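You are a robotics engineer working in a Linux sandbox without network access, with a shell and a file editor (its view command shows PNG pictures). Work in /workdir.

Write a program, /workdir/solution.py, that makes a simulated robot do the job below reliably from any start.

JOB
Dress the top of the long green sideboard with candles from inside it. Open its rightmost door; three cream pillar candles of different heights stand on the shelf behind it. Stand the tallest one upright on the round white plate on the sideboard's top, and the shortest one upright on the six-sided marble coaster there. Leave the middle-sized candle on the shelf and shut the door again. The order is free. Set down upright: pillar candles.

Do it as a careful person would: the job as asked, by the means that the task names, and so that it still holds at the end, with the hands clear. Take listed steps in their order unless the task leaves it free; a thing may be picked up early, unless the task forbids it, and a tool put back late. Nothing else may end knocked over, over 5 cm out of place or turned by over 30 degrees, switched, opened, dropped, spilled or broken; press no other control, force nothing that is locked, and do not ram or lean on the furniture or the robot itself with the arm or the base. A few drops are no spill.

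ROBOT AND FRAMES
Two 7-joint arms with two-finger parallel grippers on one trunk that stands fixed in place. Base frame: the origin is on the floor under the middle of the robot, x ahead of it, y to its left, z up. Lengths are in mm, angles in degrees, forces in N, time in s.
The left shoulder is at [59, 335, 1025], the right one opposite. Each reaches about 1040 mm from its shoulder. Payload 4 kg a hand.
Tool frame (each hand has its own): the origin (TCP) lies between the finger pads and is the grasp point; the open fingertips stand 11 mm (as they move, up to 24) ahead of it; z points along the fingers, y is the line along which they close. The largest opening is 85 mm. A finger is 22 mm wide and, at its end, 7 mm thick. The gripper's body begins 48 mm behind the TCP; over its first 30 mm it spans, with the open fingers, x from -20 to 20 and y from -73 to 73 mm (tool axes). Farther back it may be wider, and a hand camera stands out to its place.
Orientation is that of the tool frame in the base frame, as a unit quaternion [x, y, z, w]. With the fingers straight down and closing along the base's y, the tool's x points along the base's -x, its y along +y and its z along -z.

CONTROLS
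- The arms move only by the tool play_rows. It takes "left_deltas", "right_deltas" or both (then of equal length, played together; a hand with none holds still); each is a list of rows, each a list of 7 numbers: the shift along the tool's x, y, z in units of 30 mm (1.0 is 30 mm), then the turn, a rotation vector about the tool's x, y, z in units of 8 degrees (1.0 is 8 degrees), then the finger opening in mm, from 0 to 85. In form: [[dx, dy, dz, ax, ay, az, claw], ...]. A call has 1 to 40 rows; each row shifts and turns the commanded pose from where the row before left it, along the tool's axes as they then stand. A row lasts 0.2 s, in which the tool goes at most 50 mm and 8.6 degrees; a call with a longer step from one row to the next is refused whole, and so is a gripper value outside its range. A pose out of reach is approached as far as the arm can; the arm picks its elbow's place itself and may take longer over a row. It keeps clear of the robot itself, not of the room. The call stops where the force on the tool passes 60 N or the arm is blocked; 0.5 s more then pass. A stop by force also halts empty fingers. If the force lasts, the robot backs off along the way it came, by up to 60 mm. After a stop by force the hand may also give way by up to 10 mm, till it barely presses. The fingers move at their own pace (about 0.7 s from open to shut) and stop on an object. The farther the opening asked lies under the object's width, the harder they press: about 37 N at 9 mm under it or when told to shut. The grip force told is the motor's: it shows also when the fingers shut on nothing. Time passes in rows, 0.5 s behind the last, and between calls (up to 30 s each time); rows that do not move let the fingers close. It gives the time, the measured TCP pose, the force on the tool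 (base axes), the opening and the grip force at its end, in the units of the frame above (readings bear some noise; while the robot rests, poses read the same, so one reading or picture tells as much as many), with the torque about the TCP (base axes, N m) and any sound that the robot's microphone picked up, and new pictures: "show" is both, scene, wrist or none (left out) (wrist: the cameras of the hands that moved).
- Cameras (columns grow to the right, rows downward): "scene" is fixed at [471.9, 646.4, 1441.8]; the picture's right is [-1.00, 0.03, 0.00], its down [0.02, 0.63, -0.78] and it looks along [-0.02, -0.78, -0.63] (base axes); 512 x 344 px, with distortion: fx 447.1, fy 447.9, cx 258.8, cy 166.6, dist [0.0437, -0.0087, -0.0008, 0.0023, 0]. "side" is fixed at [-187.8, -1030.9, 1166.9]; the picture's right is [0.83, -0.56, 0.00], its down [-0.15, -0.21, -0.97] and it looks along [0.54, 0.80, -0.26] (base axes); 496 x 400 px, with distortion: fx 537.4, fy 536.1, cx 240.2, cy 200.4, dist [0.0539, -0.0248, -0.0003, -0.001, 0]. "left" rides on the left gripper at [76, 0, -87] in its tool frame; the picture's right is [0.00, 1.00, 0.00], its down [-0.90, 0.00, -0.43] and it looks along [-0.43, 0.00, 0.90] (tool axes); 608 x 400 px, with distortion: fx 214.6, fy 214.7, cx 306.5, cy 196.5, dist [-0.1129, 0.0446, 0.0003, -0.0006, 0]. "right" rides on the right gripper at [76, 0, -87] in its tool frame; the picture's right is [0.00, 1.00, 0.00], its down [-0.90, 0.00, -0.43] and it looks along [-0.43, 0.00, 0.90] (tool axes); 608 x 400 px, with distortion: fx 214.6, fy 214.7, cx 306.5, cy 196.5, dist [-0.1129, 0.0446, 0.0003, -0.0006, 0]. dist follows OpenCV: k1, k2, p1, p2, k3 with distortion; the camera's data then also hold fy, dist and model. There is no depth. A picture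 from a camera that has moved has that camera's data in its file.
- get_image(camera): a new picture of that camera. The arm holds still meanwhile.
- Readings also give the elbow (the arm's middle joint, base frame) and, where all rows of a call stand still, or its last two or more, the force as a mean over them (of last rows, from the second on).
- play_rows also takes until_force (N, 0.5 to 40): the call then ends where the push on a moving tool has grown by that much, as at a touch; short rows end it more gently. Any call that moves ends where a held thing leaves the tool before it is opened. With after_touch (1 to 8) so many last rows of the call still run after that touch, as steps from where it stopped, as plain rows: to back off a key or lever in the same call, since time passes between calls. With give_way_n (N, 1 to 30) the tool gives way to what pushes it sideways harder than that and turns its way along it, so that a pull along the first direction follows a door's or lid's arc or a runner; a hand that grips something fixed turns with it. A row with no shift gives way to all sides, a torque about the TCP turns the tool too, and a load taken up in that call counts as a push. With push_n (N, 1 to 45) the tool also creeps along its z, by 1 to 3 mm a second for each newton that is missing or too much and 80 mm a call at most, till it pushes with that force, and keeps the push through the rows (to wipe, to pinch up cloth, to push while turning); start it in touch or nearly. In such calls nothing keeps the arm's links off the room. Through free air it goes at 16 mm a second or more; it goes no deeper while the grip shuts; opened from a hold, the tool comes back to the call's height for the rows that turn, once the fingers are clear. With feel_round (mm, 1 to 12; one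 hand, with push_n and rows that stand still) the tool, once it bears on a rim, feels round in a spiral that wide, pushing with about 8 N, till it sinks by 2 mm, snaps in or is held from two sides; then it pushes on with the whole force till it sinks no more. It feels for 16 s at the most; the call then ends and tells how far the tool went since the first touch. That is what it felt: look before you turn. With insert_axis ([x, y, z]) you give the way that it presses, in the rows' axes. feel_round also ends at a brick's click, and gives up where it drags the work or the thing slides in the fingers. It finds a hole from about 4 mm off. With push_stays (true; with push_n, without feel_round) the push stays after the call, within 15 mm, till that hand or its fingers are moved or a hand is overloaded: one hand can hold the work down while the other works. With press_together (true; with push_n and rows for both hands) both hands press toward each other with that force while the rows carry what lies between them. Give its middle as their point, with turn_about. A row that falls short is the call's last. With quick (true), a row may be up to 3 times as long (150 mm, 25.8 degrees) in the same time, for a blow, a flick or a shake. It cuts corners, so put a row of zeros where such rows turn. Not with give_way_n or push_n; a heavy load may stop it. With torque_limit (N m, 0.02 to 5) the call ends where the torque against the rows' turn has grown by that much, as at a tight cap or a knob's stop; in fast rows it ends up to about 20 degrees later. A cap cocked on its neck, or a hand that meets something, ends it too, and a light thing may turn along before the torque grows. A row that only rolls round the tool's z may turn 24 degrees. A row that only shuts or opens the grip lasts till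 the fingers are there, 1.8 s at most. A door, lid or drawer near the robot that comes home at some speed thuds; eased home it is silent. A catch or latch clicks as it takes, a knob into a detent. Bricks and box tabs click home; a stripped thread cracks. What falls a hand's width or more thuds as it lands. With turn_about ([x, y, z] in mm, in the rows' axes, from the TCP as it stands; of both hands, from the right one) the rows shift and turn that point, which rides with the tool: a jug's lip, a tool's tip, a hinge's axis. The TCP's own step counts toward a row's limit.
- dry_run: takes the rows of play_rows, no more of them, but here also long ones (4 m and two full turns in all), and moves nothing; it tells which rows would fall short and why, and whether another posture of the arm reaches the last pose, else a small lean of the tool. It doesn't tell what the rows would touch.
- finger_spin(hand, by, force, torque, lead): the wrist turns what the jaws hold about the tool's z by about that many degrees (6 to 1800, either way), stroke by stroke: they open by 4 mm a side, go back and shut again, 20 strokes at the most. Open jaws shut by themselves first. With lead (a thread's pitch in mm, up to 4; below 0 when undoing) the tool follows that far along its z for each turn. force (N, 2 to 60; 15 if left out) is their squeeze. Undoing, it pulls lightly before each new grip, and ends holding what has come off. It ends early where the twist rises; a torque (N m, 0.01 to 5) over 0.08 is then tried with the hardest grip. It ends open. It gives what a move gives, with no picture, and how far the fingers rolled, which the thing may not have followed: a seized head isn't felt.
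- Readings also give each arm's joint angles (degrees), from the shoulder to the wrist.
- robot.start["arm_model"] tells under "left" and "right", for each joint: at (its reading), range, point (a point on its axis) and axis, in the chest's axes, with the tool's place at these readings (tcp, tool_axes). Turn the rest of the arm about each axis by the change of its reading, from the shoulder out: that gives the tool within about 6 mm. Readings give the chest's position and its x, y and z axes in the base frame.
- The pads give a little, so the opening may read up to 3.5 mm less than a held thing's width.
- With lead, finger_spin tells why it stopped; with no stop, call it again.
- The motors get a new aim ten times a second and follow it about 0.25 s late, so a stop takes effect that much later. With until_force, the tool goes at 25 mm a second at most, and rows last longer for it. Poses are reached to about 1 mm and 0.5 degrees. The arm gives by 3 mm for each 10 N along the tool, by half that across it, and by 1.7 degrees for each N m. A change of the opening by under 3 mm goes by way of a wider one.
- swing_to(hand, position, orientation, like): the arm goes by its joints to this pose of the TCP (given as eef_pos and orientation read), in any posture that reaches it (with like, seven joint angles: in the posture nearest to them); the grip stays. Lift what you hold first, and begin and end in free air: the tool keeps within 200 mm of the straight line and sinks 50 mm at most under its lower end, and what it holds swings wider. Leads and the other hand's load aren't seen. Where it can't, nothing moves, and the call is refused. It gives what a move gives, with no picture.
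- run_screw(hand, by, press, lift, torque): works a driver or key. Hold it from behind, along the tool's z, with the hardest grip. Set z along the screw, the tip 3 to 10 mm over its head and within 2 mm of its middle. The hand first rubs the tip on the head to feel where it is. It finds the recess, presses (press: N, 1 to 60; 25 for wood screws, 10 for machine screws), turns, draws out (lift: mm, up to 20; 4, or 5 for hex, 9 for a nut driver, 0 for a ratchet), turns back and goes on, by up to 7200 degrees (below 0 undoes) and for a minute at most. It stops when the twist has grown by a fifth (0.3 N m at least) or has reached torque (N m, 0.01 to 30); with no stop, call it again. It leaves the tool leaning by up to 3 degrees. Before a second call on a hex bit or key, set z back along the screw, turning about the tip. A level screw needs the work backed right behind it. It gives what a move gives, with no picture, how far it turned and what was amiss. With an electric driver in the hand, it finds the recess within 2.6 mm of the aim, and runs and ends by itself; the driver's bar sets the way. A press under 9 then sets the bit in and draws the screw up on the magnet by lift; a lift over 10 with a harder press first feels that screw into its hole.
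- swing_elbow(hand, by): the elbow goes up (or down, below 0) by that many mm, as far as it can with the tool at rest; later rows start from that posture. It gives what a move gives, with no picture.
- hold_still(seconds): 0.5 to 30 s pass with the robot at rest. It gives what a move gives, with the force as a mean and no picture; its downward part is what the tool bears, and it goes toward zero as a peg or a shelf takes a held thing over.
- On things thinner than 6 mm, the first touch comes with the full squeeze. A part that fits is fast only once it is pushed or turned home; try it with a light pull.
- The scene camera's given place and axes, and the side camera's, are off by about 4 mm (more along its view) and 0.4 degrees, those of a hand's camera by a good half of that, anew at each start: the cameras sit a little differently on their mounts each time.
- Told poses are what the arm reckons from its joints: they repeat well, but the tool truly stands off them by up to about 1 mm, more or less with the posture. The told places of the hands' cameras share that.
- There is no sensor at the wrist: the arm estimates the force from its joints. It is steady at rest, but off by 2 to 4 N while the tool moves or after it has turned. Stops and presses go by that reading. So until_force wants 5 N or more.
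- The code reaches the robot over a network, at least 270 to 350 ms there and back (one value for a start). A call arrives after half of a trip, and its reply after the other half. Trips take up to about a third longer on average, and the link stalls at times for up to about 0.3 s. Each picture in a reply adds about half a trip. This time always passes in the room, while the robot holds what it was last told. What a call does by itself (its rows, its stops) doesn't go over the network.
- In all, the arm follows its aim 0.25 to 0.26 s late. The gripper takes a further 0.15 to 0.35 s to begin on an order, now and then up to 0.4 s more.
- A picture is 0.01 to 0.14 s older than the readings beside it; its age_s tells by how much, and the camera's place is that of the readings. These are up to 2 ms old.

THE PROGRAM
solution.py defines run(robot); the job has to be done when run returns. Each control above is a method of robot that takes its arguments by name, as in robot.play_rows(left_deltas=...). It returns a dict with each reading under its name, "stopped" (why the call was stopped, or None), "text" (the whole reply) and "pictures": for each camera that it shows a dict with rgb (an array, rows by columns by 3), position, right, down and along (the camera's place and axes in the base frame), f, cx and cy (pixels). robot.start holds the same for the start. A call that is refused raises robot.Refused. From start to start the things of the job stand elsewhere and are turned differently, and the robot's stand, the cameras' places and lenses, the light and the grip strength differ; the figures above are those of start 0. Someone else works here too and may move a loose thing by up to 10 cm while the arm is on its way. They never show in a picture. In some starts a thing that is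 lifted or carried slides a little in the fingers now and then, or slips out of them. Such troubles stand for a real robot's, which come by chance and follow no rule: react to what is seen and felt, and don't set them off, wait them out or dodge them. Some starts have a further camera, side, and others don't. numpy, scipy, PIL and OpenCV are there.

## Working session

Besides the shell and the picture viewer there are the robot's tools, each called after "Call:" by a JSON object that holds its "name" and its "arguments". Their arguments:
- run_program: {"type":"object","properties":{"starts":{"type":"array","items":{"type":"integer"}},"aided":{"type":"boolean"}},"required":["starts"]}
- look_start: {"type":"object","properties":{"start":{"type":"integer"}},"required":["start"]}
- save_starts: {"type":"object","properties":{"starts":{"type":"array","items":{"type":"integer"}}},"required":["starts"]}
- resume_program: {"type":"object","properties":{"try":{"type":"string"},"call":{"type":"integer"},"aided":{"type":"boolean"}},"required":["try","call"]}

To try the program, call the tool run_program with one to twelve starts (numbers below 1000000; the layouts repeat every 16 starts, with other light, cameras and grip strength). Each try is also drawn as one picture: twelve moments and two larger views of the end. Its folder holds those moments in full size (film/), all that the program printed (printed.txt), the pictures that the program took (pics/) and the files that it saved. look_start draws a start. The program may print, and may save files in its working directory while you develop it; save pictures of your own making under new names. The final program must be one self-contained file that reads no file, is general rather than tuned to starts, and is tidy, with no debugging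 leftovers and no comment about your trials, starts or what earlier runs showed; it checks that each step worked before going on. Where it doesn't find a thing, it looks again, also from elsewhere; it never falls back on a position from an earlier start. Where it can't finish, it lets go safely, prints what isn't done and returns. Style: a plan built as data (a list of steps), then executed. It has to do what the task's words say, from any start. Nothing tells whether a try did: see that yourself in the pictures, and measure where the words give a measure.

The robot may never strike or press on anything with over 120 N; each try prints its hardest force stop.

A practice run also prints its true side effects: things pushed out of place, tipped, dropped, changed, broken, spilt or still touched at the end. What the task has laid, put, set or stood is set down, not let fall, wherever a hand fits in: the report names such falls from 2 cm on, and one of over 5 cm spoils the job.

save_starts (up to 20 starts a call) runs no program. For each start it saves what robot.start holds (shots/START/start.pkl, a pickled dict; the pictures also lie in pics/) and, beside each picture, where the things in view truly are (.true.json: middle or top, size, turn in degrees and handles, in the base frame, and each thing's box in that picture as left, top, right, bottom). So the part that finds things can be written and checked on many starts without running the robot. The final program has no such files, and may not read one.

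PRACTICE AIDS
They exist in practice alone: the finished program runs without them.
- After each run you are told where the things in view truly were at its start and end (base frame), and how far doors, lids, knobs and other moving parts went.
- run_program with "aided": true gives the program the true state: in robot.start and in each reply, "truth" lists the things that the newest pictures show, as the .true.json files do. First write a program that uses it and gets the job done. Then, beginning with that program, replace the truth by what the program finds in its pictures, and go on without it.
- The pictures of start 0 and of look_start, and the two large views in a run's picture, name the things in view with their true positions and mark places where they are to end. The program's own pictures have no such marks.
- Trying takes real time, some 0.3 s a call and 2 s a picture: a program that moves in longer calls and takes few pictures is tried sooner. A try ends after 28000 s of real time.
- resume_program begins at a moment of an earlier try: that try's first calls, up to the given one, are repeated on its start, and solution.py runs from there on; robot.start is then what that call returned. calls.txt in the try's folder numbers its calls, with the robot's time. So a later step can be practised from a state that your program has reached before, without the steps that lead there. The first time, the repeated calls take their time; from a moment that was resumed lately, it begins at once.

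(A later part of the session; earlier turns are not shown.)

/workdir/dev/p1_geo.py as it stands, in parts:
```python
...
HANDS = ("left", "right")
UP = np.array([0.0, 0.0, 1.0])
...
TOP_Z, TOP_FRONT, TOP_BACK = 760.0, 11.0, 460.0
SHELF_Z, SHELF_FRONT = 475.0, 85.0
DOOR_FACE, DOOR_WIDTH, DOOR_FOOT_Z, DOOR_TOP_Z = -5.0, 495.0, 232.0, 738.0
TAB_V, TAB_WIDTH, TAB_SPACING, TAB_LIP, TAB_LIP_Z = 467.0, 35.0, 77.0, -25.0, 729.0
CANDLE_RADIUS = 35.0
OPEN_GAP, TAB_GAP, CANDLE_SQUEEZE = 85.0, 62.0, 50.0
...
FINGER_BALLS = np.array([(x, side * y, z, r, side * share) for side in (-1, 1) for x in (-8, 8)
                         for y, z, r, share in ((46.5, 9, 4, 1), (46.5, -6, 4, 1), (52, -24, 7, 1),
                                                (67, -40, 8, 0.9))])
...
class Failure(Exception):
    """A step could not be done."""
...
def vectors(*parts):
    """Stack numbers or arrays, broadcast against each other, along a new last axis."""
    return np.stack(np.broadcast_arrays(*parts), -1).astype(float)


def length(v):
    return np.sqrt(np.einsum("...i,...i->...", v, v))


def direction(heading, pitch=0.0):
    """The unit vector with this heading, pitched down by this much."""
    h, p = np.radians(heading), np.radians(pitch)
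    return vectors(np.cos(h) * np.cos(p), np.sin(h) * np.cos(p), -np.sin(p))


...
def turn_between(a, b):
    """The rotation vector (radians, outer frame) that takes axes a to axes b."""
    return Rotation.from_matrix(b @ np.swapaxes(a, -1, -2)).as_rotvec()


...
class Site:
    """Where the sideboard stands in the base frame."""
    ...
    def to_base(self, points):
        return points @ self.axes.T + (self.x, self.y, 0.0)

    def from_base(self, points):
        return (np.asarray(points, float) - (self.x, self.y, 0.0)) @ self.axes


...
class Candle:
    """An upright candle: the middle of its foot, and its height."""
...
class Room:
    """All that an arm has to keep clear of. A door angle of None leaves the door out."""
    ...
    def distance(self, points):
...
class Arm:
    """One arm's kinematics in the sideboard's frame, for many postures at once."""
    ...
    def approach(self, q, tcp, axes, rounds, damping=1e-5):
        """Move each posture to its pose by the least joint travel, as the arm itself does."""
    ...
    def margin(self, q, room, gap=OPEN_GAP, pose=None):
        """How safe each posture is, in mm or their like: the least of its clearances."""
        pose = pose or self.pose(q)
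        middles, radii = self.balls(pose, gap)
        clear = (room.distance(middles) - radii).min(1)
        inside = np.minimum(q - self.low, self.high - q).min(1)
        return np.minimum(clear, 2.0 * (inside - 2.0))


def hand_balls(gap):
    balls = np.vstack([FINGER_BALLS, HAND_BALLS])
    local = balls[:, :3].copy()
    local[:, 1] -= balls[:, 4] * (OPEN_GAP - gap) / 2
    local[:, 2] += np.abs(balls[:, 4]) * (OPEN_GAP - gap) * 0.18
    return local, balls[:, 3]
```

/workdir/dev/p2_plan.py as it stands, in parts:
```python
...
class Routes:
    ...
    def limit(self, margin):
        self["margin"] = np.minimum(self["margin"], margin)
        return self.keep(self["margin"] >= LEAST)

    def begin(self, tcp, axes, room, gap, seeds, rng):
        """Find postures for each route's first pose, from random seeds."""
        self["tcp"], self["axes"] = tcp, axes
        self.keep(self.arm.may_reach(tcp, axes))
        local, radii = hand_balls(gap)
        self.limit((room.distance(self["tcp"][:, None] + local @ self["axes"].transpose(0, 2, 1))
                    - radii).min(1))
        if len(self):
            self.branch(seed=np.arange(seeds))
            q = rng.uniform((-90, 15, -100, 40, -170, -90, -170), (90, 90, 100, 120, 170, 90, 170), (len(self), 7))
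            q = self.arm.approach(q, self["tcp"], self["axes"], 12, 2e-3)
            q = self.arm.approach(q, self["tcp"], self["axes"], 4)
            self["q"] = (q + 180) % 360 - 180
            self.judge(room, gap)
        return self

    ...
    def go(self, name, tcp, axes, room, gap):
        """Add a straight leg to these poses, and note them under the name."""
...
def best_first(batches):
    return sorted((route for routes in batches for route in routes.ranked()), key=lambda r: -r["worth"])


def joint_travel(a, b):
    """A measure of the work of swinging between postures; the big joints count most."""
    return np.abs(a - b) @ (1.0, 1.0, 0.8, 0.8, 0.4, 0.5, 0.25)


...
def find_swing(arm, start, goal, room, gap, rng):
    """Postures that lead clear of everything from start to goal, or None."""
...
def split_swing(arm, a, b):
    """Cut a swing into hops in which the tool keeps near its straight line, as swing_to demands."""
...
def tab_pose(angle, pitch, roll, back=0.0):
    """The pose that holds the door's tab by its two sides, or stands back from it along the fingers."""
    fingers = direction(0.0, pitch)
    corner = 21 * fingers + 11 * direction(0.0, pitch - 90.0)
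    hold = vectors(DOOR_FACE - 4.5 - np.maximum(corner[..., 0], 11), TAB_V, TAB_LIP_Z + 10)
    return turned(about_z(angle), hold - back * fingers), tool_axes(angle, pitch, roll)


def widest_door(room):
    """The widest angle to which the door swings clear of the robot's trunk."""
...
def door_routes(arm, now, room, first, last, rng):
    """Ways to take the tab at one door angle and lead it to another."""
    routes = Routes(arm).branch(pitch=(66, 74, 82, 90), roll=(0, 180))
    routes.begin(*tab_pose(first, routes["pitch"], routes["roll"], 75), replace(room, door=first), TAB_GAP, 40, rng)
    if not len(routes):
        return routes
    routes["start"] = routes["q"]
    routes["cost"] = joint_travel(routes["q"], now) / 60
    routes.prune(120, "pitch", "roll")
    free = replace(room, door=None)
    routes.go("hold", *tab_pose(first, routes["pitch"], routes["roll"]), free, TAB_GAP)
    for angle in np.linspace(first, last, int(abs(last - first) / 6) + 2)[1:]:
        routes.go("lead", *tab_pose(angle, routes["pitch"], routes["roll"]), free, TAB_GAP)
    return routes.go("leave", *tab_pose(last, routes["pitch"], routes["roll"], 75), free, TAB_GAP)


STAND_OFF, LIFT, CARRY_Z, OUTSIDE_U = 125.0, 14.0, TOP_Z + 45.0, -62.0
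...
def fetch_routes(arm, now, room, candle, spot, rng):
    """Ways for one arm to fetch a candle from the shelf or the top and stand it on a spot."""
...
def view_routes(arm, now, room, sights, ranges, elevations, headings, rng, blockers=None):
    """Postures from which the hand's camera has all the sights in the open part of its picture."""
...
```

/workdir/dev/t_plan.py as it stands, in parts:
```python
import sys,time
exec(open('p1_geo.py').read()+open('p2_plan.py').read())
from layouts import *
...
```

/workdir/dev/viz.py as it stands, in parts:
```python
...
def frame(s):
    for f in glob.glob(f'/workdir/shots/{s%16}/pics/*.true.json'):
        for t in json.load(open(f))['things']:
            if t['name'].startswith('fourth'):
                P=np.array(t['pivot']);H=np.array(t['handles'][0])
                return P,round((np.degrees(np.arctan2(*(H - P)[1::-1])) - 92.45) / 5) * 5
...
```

```bash
cd /workdir/dev && python3 - <<'EOF'
s=open('p1_geo.py').read()
s=s.replace("""        clear = (room.distance(middles) - radii).min(1)
        inside""","""        clear = least_clearance(room.distance(middles) - radii)
        inside""")
s=s.replace("""def hand_balls(gap):""","""def least_clearance(gaps):
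    \"\"\"The least gap of each row of balls; the fingers' place is known best, so theirs count more.\"\"\"
    count = len(FINGER_BALLS)
    return np.minimum(2.5 * gaps[:, :count].min(1), gaps[:, count:].min(1))


def hand_balls(gap):""")
open('p1_geo.py','w').write(s)
s=open('p2_plan.py').read()
s=s.replace("""        self.limit((room.distance(self["tcp"][:, None] + local @ self["axes"].transpose(0, 2, 1))
                    - radii).min(1))""","""        middles = self["tcp"][:, None] + local @ self["axes"].transpose(0, 2, 1)
        self.limit(least_clearance(room.distance(middles) - radii))""")
s=s.replace("pitch=(66, 74, 82, 90)","pitch=(66, 74, 82, 90, 98, 106)")
s=s.replace("""routes["cost"] = joint_travel(routes["q"], now) / 60
""","""routes["cost"] = joint_travel(routes["q"], now) / 60 + np.abs(routes["pitch"] - 86) / 10
""")
open('p2_plan.py','w').write(s)
EOF
cat > p4_job.py <<'EOF'

# ---------------------------------------------------------------- driving the robot

def other_hand(hand):
    return HANDS[1 - HANDS.index(hand)]


class Driver:
    """Moves the arms and takes pictures, all in the sideboard's frame."""

    def __init__(self, robot):
        self.robot = robot
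        self.reading = robot.start
        self.rng = np.random.default_rng(1)
        self.asked_gap = dict.fromkeys(HANDS, OPEN_GAP)
        self.aimed = {}
        self.set_site(Site())

    def set_site(self, site):
        self.site = site
        self.arms = {hand: Arm(self.robot.start, hand, site) for hand in HANDS}

    def posture(self, hand):
        return np.array(self.reading[f"{hand}_joint angles"], float)

    def gap(self, hand):
        return self.reading[f"{hand}_finger_gap"]

    def force(self, hand):
        return np.array(self.reading[f"{hand}_wrist_force"]) @ self.site.axes

    def base_pose(self, hand):
        return (np.array(self.reading[f"{hand}_eef_pos"], float),
                Rotation.from_quat(self.reading[f"{hand}_orientation"]).as_matrix())

    def pose(self, hand):
        tcp, axes = self.base_pose(hand)
        return self.site.from_base(tcp), self.site.axes.T @ axes

    def volume(self, hand, grow=0.0):
        return self.arms[hand].volume(self.posture(hand), self.gap(hand), grow)

    def play(self, hand, rows, **options):
        """Play rows in calls of at most 40; tell why they were stopped, or None."""
        for first in range(0, len(rows), 40):
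            part = [[float(x) for x in (*row, self.asked_gap[hand])] for row in rows[first:first + 40]]
            self.reading = self.robot.play_rows(**{f"{hand}_deltas": part}, **options)
            if self.reading["stopped"]:
                self.aimed.pop(hand, None)
                return self.reading["stopped"]
        return None

    def glide(self, hand, poses, stride=30.0, ease=True, **options):
        """Lead the tool straight through the poses, by at most `stride` mm a row."""
        tcp, axes = self.base_pose(hand)
        if hand in self.aimed and length(self.aimed[hand][0] - tcp) < 5:
            tcp, axes = self.aimed[hand]
        rows = []
        for goal, goal_axes in poses:
            shift = self.site.to_base(goal) - tcp
            turn = turn_between(axes, self.site.axes @ goal_axes)
            count = max(length(shift) / stride, np.degrees(length(turn)) / min(7.5, stride / 3))
            paces = np.ones(int(count) + 1)
            if ease:
                paces = np.r_[0.2, 0.55, paces, 0.55, 0.2] if count > 1.5 else np.r_[0.5, 1.0, 0.5]
            for share in paces / paces.sum():
                rows.append(np.r_[share * shift @ axes / 30, np.degrees(share * turn @ axes) / 8])
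                axes = Rotation.from_rotvec(share * turn).as_matrix() @ axes
            tcp = tcp + shift
        self.aimed[hand] = tcp, axes
        return self.play(hand, rows, **options)

    def move(self, hand, poses, stride=30.0, ease=True):
        """Glide, and make sure that the tool arrived."""
        stopped = self.glide(hand, poses, stride, ease)
        missed = length(self.pose(hand)[0] - poses[-1][0])
        if stopped or missed > 8:
            raise Failure(f"the {hand} hand ended {missed:.0f} mm from its goal ({stopped or 'out of reach'})")

    def set_gap(self, hand, gap):
        if gap != self.asked_gap[hand] or abs(gap - self.gap(hand)) > 3:
            self.asked_gap[hand] = gap
            self.play(hand, [np.zeros(6)])
        return self.gap(hand)

    def swing(self, hand, postures):
        """Swing through the postures; tell whether the arm followed them."""
        arm = self.arms[hand]
        self.aimed.pop(hand, None)
        for goal in postures:
            for q in split_swing(arm, self.posture(hand), goal):
                tcp, axes = (part[0] for part in arm.pose(q[None])[:2])
                try:
                    self.reading = self.robot.swing_to(
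                        hand=hand, position=self.site.to_base(tcp).tolist(), like=q.tolist(),
                        orientation=Rotation.from_matrix(self.site.axes @ axes).as_quat().tolist())
                except self.robot.Refused:
                    return False
                if self.reading["stopped"] or np.abs(self.posture(hand) - q).max() > 12:
                    return False
        return True

    def look(self, camera, extra=()):
        picture = self.robot.get_image(camera=camera)["pictures"][camera]
        return self.view(picture, camera, extra)

    def view(self, picture, camera, extra=()):
        """A picture with the parts that the arms (and any extra balls) hide marked as unseen."""
        balls = [self.volume(hand) for hand in HANDS if hand != camera] + list(extra)
        return View(picture, self.site, np.vstack(balls), self.gap(camera) if camera in HANDS else None)


# ---------------------------------------------------------------- the job

@dataclass(frozen=True)
class Stand:
    """A flat thing to stand a candle on: its outline's radius, and the heights of rim and bed."""
    radius: float
    corners: int
    rim_z: float
    bed_z: float


STANDS = {"plate": Stand(100.0, 0, TOP_Z + 19, TOP_Z + 6), "coaster": Stand(50.0, 6, TOP_Z + 8, TOP_Z + 8)}


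class Job(Driver):
    """The steps of the job, and what is known about the room so far."""

    def __init__(self, robot):
        super().__init__(robot)
        self.door = 0.0
        self.candles = {}
        self.stands = {}

    def room(self, without=None, idle=None):
        """The room as now known, less one candle and with an idle arm in it."""
        posts = [candle.post for name, candle in self.candles.items() if name != without]
        posts += [(*at, STANDS[name].radius, TOP_Z, STANDS[name].rim_z) for name, at in self.stands.items()]
        return Room(self.site, self.door, tuple(posts), self.volume(idle, 10) if idle else None)

    # Getting an arm somewhere.

    def travel(self, hand, posture):
        """Swing an empty hand to a posture by a clear path; tell whether it got there."""
        for _ in range(3):
            room = self.room(idle=other_hand(hand))
            path = find_swing(self.arms[hand], self.posture(hand), posture, room, OPEN_GAP, self.rng)
            if path is None:
                return False
            if self.swing(hand, path):
                return True
        return False

    def take_post(self, hands, sights, ranges, elevations, headings=(-70, 70), keep_out=None, blockers=None):
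        """Bring the camera of one of the hands to a view of the sights; tell which hand, or None."""
        batches = []
        for hand in hands:
            room = self.room(idle=other_hand(hand))
            room = room if keep_out is None else replace(room, balls=np.vstack([room.balls, keep_out]))
            batches.append(view_routes(self.arms[hand], self.posture(hand), room, sights, ranges, elevations,
                                       headings, self.rng, room.balls if blockers is None else blockers))
        for route in best_first(batches)[:6]:
            self.set_gap(route["hand"], OPEN_GAP)
            if self.travel(route["hand"], route["start"]):
                return route["hand"]
        return None

    def make_way(self, hand, keep_out):
        """Take an arm out of the room that the other one is about to use."""
        arm, now = self.arms[hand], self.posture(hand)
        room = self.room(idle=other_hand(hand))
        room = replace(room, balls=np.vstack([room.balls, keep_out]))
        if arm.margin(now[None], room)[0] >= 15:
            return True
        spread = np.array([45, 25, 25, 25, 25, 25, 10]) * self.rng.uniform(0.3, 1.3, (1500, 1))
        q = np.vstack([now + self.rng.normal(0, spread), arm.home + self.rng.normal(0, spread)])
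        tcp = self.site.to_base(arm.pose(q)[0])
        q = q[(arm.margin(q, room) > 40) & (tcp[:, 2] > 850) & (tcp[:, 0] > 100)]
        return any(self.travel(hand, goal) for goal in q[np.argsort(joint_travel(q, now))[:5]])

    def start_route(self, routes, gap, watch=None):
        """Clear the way for the first route that can be begun, go to its start and return it."""
        for route in routes[:8]:
            hand, idle = route["hand"], other_hand(route["hand"])
            arm = self.arms[hand]
            path = find_swing(arm, self.posture(hand), route["start"], self.room(), OPEN_GAP, self.rng)
            if path is None:
                continue
            path = [self.posture(hand), *path]
            passed = [np.linspace(a, b, int(joint_travel(a, b) / 10) + 2) for a, b in zip(path, path[1:])]
            keep_out = arm.volume(np.vstack([route["postures"], *passed]), grow=25)
            if not (watch and self.watch(idle, watch, route, keep_out)) and not self.make_way(idle, keep_out):
                continue
            self.set_gap(hand, gap)
            if self.travel(hand, route["start"]):
                return route
        raise Failure("found no clear way for either arm")

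    def watch(self, hand, name, route, keep_out):
        """Post a hand where it sees the stand while the other hand's candle hovers over it."""
        stand = STANDS[name]
        sights = vectors(*self.stands[name], stand.rim_z) + stand.radius * direction(np.arange(0, 360, 60))
        worker = self.arms[route["hand"]]
        hover = worker.approach(route["q"][None], route["over"], route["over axes"], 4)
        blockers = np.vstack([worker.volume(hover), held_balls(route["over"], route["rise"], 75)])
        return self.take_post([hand], sights, (280, 560), (22, 60), (-110, 110), keep_out, blockers)

    # The door.

    def find_sideboard(self):
        self.set_site(self.see_sideboard())
        sights = vectors(0.0, np.array([TAB_V - 250, TAB_V, TAB_V + 200]), DOOR_TOP_Z)
        hand = self.take_post(HANDS, sights, (260, 380), (45, 75), (-40, 40))
        if hand is None:
            raise Failure("no camera gets a close view of the sideboard")
        self.set_site(self.see_site(self.look(hand)))

    def door_plans(self, angles):
        """The routes to the first of these door angles that can be reached with room to spare."""
        found = []
        for angle in angles:
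            routes = best_first(door_routes(self.arms[hand], self.posture(hand), self.room(), self.door, angle,
                                            self.rng) for hand in HANDS)
            found += [{**route, "angle": angle} for route in routes[:6]]
            if routes and routes[0]["margin"] >= 9:
                break
        return sorted(found, key=lambda route: -route["worth"] - 0.3 * route["angle"])

    def lead_door(self, angles):
        """Take the tab, lead the door round its hinge, and let go."""
        route = self.start_route(self.door_plans(angles), TAB_GAP)
        hand, grip = route["hand"], (route["pitch"], route["roll"])
        self.door = self.see_door(self.look(hand))
        self.move(hand, [tab_pose(self.door, *grip, 25)], 20)
        stopped = self.glide(hand, [tab_pose(self.door, *grip)], 4, until_force=10)
        if not stopped and abs(self.set_gap(hand, 0.0) - TAB_WIDTH) < 5:
            self.follow_arc(hand, grip, route["angle"])
        self.set_gap(hand, TAB_GAP)
        tcp, axes = self.pose(hand)
        self.move(hand, [(tcp - 75 * axes[:, 2], axes)], 15)
        self.door = self.see_door(self.look(hand))
        return abs(self.door - route["angle"])

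    def follow_arc(self, hand, grip, goal):
        """Lead the held tab in short arcs, giving way between them to any pull along the door."""
        slack = 0.0
        while self.door != goal:
            end = goal if abs(goal - self.door) < 14 else self.door + 11 * np.sign(goal - self.door)
            angles = [self.door]
            while angles[-1] != end:
                pace = min(1.8, 0.25 + 0.25 * angles[-1], 0.5 + 0.5 * abs(angles[-1] - self.door),
                           0.5 + 0.5 * abs(end - angles[-1]))
                angles.append(end if abs(end - angles[-1]) < pace else angles[-1] + pace * np.sign(end - self.door))
            poses = [tab_pose(angle, *grip) for angle in angles[1:]]
            poses = [(tcp + slack * direction(angle + 90), axes) for (tcp, axes), angle in zip(poses, angles[1:])]
            stopped = self.glide(hand, poses, 30, ease=False)
            tcp, shut = self.pose(hand)[0], tab_pose(0.0, *grip)[0]
            reached = np.degrees(np.arctan2(-tcp[0], tcp[1]) - np.arctan2(-shut[0], shut[1]))
            if stopped or abs(reached - end) > 1.5 or abs(self.gap(hand) - TAB_WIDTH) > 6:
                self.door = max(reached, 0.0)
                return
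            self.door = end
            slack += 0.1 * self.force(hand) @ direction(end + 90)

    def open_door(self):
        for _ in range(3):
            widest = widest_door(self.room())
            if self.lead_door(np.arange(widest, max(self.door, 49), -4)) < 6:
                return
        raise Failure("the door did not open")

    def shut_door(self):
        for _ in range(3):
            if self.lead_door([0.0]) < 0.6:
                return
        raise Failure("the door did not shut")

    # The candles.

    def find_stands(self):
        sights = vectors(150.0, np.array([60.0, 280.0, 480.0]), TOP_Z)
        hand = self.take_post(HANDS, sights, (330, 480), (50, 80))
        view = self.look(hand)
        for name in STANDS:
            self.stands[name] = self.see_stand([view], name)

    def find_candles(self):
        sights = vectors(190.0, np.array([90.0, 280.0, 460.0]), SHELF_Z + 60)
        hand = self.take_post(HANDS, sights, (300, 430), (14, 30), (-25, 25))
        self.candles = self.see_candles([self.look(hand)])

    def fetch(self, name, stand):
        """Stand a candle on a stand."""
        route = self.take(name, stand)
        self.put(route, name, stand)

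    def take(self, name, stand):
        candle = self.candles[name]
        spot = np.r_[self.stands[stand], STANDS[stand].bed_z]
        routes = best_first(fetch_routes(self.arms[hand], self.posture(hand), self.room(name), candle, spot, self.rng)
                            for hand in HANDS)
        route = self.start_route(routes, OPEN_GAP, watch=stand)
        hand, axes = route["hand"], route["stand off axes"]
        self.look(hand)
        self.move(hand, [(route["stand off"], axes)])
        for back in (60, 0):
            candle = self.candles[name] = self.see_candle([self.look(hand)], name)
            grip = candle.foot + route["rise"] * UP
            self.move(hand, [(grip - back * direction(route["heading"]), axes)], 12)
        self.look(hand)
        if abs(self.set_gap(hand, CANDLE_SQUEEZE) - 2 * CANDLE_RADIUS) > 5:
            raise Failure("no candle")
        self.look(hand)
        self.move(hand, [(grip + LIFT * UP, axes)], 8)
        self.look(hand)
        return route

    def put(self, route, name, stand):
        hand, candle = route["hand"], self.candles[name]
        for leg in ("drawn", "outside", "raised", "before"):
            self.move(hand, [(route[leg], route[leg + " axes"])], 20)
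        axes = route["over axes"]
        self.look(hand)
        for _ in range(2):
            load = held_balls(self.pose(hand)[0], route["rise"], candle.height)
            self.stands[stand] = at = self.see_stand([self.look(other_hand(hand), [load])], stand)
            self.move(hand, [(vectors(*at, CARRY_Z + route["rise"]), axes)], 20)
        self.look(hand)
        down = vectors(*at, STANDS[stand].bed_z + route["rise"])
        self.move(hand, [(down + 12 * UP, axes)], 8)
        self.glide(hand, [(down - 8 * UP, axes)], 1.5, ease=False, until_force=6)
        self.set_gap(hand, OPEN_GAP)
        tcp = self.pose(hand)[0]
        self.move(hand, [(tcp - STAND_OFF * direction(route["last heading"]) + 20 * UP, axes)], 15)
        self.candles[name] = Candle(*at, STANDS[stand].bed_z, candle.height)
        self.look(hand)
        self.look(other_hand(hand))


def held_balls(tcp, rise, height):
    heights = np.linspace(15, height - 15, 5) - rise
    return np.column_stack([tcp + heights[:, None] * UP, np.full(5, CANDLE_RADIUS + 6)])


PLAN = [
    ("find the sideboard", "find_sideboard", ()),
    ("open the rightmost door", "open_door", ()),
    ("find the plate and the coaster", "find_stands", ()),
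    ("find the three candles", "find_candles", ()),
    ("stand the tallest candle on the plate", "fetch", ("tallest", "plate")),
    ("stand the shortest candle on the coaster", "fetch", ("shortest", "coaster")),
    ("shut the door", "shut_door", ()),
]


def run(robot):
    job = Job(robot)
    for index, (words, step, arguments) in enumerate(PLAN):
        try:
            getattr(job, step)(*arguments)
        except Failure as failure:
            print("Not done:", words, failure)
            return
EOF
cat > d_log.py <<'EOF'

# ---- development only: logging wrapper
import pickle as _pk, time as _time, sys as _sys
_log = open('log.txt', 'w')
def LOG(*a):
    print(*a, file=_log, flush=True)
def _f(x, n=0):
    return '[' + ' '.join(f'{v:.{n}f}' for v in np.ravel(x)) + ']'
class Spy:
    def __init__(s, robot):
        s.r = robot; s.start = robot.start; s.Refused = robot.Refused; s.truth = {}; s.n = 0; s.job = None; s.last = robot.start; s.calls = 0
        s.note(robot.start)
    def note(s, r):
        for t in r.get('truth', []) or []: s.truth[t['name']] = t
    def where(s):
        f = _sys._getframe(2); names = []
        while f:
            if f.f_code.co_name not in ('play', 'glide', '<genexpr>', '<module>', 'run', '_run') and 'self' in f.f_locals and isinstance(f.f_locals['self'], Driver): names.append(f.f_code.co_name)
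            f = f.f_back
        return '<'.join(names[:3])
    def told(s, w, h, r):
        s.last = r; s.note(r); s.calls += 1
        j = s.job
        extra = [l for l in r['text'].split('\n') if not l.startswith(('t:', 'left_', 'right_', 'chest', 'left joints', 'right joints'))]
        aim = j.aimed.get(h)
        LOG(s.calls, f"t={r['t']}", w, h[0], _f(j.site.from_base(r[h + '_eef_pos']), 1), 'e=%.1f' % length(aim[0] - r[h + '_eef_pos']) if aim else '', 'F', _f(np.array(r[h + '_wrist_force']) @ j.site.axes), 'gap', r[h + '_finger_gap'], 'q', _f(r[h + '_joint angles']), r['stopped'] or '', ' | '.join(extra))
    def play_rows(s, **k):
        r = s.r.play_rows(**k); s.told(s.where(), 'left' if 'left_deltas' in k else 'right', r); return r
    def hold_still(s, **k):
        r = s.r.hold_still(**k); s.told(s.where(), 'left', r); return r
    def swing_to(s, **k):
        try: r = s.r.swing_to(**k)
        except s.r.Refused as e:
            LOG('REFUSED', s.where(), e, _f(k['like'])); raise
        s.told(s.where() + ' dq=%.0f' % np.abs(np.array(r[k['hand'] + '_joint angles']) - k['like']).max(), k['hand'], r); return r
    def get_image(s, **k):
        r = s.r.get_image(**k); s.note(r); s.n += 1; s.calls += 1
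        w = s.where(); LOG(s.calls, 'look', s.n, k['camera'], w)
        p = dict(r['pictures'][k['camera']]); p['png'] = cv2.imencode('.png', p.pop('rgb'))[1]
        j = s.job
        _pk.dump(dict(pic=p, cam=k['camera'], where=w, truth=dict(s.truth), reading={a: b for a, b in s.last.items() if a != 'pictures'}, model=s.start['arm_model'],
                      site=(j.site.x, j.site.y, j.site.yaw), door=j.door, candles={n: (c.u, c.v, c.z, c.height) for n, c in j.candles.items()}, stands=dict(j.stands)), open(f'look{s.n:02d}.pkl', 'wb'))
        return r
_init, _start_route, _run = Job.__init__, Job.start_route, run
def _new_init(self, robot):
    robot.job = self; _init(self, robot)
def _new_start(self, routes, *a, **k):
    r = _start_route(self, routes, *a, **k)
    LOG('ROUTE', r['hand'], ' '.join(f'{n}={v:.0f}' for n, v in r.items() if np.ndim(v) == 0 and n != 'hand'), 'end', _f(r['q']), 'cpu %.0f' % _time.process_time())
    return r
Job.__init__, Job.start_route = _new_init, _new_start
def run(robot):
    _run(Spy(robot)); LOG('END cpu %.0f' % _time.process_time())
EOF
cat > d_truth.py <<'EOF'

# ---- development only: perception from truth
class View:
    def __init__(s, *a): pass
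def _site(self, *a):
    d = self.robot.truth['fourth sideboard door']; P = np.array(d['pivot']); H = np.array(d['handles'][0])
    return Site(P[0], P[1], round((np.degrees(np.arctan2(*(H - P)[1::-1])) - 92.45 - d['now']) / 5) * 5)
_N = {'tallest': 'tall', 'middle': 'medium', 'shortest': 'short'}
def _candle(self, views, name):
    t = self.robot.truth[_N[name] + ' pillar candle']; c = self.site.from_base(t['centre'])
    return Candle(c[0], c[1], t['foot_top_z'][0], t['size'][2])
Job.see_sideboard = Job.see_site = _site
Job.see_door = lambda self, v: self.robot.truth['fourth sideboard door']['now']
Job.see_stand = lambda self, v, n: self.site.from_base(self.robot.truth[{'plate': 'side plate', 'coaster': 'marble coaster'}[n]]['centre'])[:2]
Job.see_candle = _candle
Job.see_candles = lambda self, v: {n: _candle(self, v, n) for n in _N}
EOF
cat p1_geo.py p2_plan.py p4_job.py d_truth.py d_log.py > ../solution.py
```

```text
(no output)
```

Call:
{"name": "run_program", "arguments": {"starts": [0,4,9], "aided": true}}

```text
start 0: the program ran to its end; ended at 137 s after 57 calls; force stops 0; side effects: pillar is still touched; picture: runs/005_start0/film.png
truly, at the start (base frame, mm): fourth sideboard door middle [667.0, -53.0, 484.0], turned to 0.0 degrees (shut 0.0, open 108.0); side plate middle [755.0, -154.0, 770.0], turned -175.0 degrees; marble coaster middle [767.0, 28.0, 764.0], turned -86.0 degrees; bowl price tag middle [889.0, 248.0, 862.0], turned to -0.0 degrees (shut -2.0, open 150.0)
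truly, at the end (base frame, mm): fourth sideboard door middle [434.0, -209.0, 484.0], turned to 69.2 degrees (shut 0.0, open 108.0); tall pillar candle middle [758.0, -153.0, 836.0], turned -96.0 degrees; side plate middle [760.0, -155.0, 770.0], turned -175.0 degrees; marble coaster middle [767.0, 28.0, 764.0], turned -86.0 degrees; right marble lamp middle [935.0, -20.0, 1143.0], turned -90.0 degrees; bowl price tag middle [889.0, 248.0, 862.0], turned to -0.0 degrees (shut -2.0, open 150.0); right lamp price tag middle [878.0, -20.0, 1151.0], turned to -0.0 degrees (shut -2.0, open 150.0)
truly, parts that move: fourth sideboard door turns from 0 (shut) to 108 (open) degrees: 0 at the start, 0 to 69.2 on the way, 69.2 at the end; bowl price tag turns from -2 (shut) to 150 (open) degrees: -0 at the start, -0 to -0 on the way, -0 at the end; right lamp price tag turns from -2 (shut) to 150 (open) degrees: -0 at the start, -0 to -0 on the way, -0 at the end; third sideboard door turns from 0 (shut) to 100 (open) degrees: 0 at the start, 0 to 0 on the way, 0 at the end; painting price tag turns from -2 (shut) to 150 (open) degrees: 0 at the start, 0 to 0 on the way, 0 at the end
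Not done: stand the tallest candle on the plate the right hand ended 15 mm from its goal (out of reach)

start 4: the program ran to its end; ended at 126 s after 51 calls; force stops 0; side effects: pillar is still touched; picture: runs/005_start4/film.png
truly, at the start (base frame, mm): fourth sideboard door middle [580.0, 80.0, 484.0], turned to 0.0 degrees (shut 0.0, open 108.0); side plate middle [757.0, 49.0, 770.0], turned -45.0 degrees; marble coaster middle [571.0, 196.0, 764.0], turned -99.0 degrees; right lamp price tag middle [705.0, 253.0, 1151.0], turned to -0.0 degrees (shut -2.0, open 150.0); bowl price tag middle [524.0, 451.0, 862.0], turned to -0.0 degrees (shut -2.0, open 150.0); right marble lamp middle [746.0, 293.0, 1143.0], turned -45.0 degrees; right marble lamp knob middle [722.0, 269.0, 1288.0], turned to 90.0 degrees (shut 0.0, open 90.0); right lampshade middle [746.0, 293.0, 1400.0], turned -45.0 degrees
truly, at the end (base frame, mm): fourth sideboard door middle [543.0, -228.0, 484.0], turned to 78.2 degrees (shut 0.0, open 108.0); tall pillar candle middle [771.0, 56.0, 839.0], turned -69.0 degrees; side plate middle [757.0, 49.0, 770.0], turned -45.0 degrees; short pillar candle middle [614.0, 292.0, 512.0], turned -133.0 degrees; marble coaster middle [571.0, 196.0, 764.0], turned -99.0 degrees; right marble lamp middle [746.0, 293.0, 1143.0], turned -45.0 degrees; right lamp price tag middle [705.0, 253.0, 1151.0], turned to -0.0 degrees (shut -2.0, open 150.0); medium pillar candle middle [686.0, 233.0, 525.0], turned -45.0 degrees; polishing sponge middle [1085.0, -385.0, 816.0]
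truly, parts that move: fourth sideboard door turns from 0 (shut) to 108 (open) degrees: 0 at the start, 0 to 78.2 on the way, 78.2 at the end; right lamp price tag turns from -2 (shut) to 150 (open) degrees: -0 at the start, -0 to -0 on the way, -0 at the end; bowl price tag turns from -2 (shut) to 150 (open) degrees: -0 at the start, -0 to -0 on the way, -0 at the end; right marble lamp knob turns from 0 (shut) to 90 (open) degrees: 90 at the start, 90 to 90 on the way, 90 at the end; third sideboard door turns from 0 (shut) to 100 (open) degrees: 0 at the start, 0 to 0 on the way, 0 at the end
Not done: stand the tallest candle on the plate the left hand ended 9 mm from its goal (out of reach)

start 9: the program ran to its end; ended at 62 s after 24 calls; force stops 0; side effects: none; picture: runs/005_start9/film.png
truly, at the start (base frame, mm): fourth sideboard door middle [646.0, -297.0, 484.0], turned to 0.0 degrees (shut 0.0, open 108.0); side plate middle [627.0, -520.0, 770.0], turned -51.0 degrees; marble coaster middle [772.0, -310.0, 764.0], turned 108.0 degrees; right lamp price tag middle [819.0, -423.0, 1151.0], turned to -0.0 degrees (shut -2.0, open 150.0); right marble lamp middle [859.0, -463.0, 1143.0], turned -135.0 degrees
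truly, at the end (base frame, mm): fourth sideboard door middle [356.0, -250.0, 484.0], turned to 73.2 degrees (shut 0.0, open 108.0); tall pillar candle middle [754.0, -484.0, 545.0], turned 137.0 degrees; side plate middle [627.0, -520.0, 770.0], turned -51.0 degrees; short pillar candle middle [892.0, -346.0, 512.0], turned 60.0 degrees; marble coaster middle [772.0, -310.0, 764.0], turned 108.0 degrees; right marble lamp middle [859.0, -463.0, 1143.0], turned -135.0 degrees; medium pillar candle middle [799.0, -403.0, 525.0], turned -135.0 degrees; right lamp price tag middle [819.0, -423.0, 1151.0], turned to -0.0 degrees (shut -2.0, open 150.0); bowl price tag middle [1016.0, -241.0, 862.0], turned to -0.0 degrees (shut -2.0, open 150.0)
truly, parts that move: fourth sideboard door turns from 0 (shut) to 108 (open) degrees: 0 at the start, 0 to 73.2 on the way, 73.2 at the end; right lamp price tag turns from -2 (shut) to 150 (open) degrees: -0 at the start, -0 to -0 on the way, -0 at the end; bowl price tag turns from -2 (shut) to 150 (open) degrees: -0 at the start, -0 to -0 on the way, -0 at the end; third sideboard door turns from 0 (shut) to 100 (open) degrees: 0 at the start, 0 to 0 on the way, 0 at the end
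Not done: stand the tallest candle on the plate found no clear way for either arm
```

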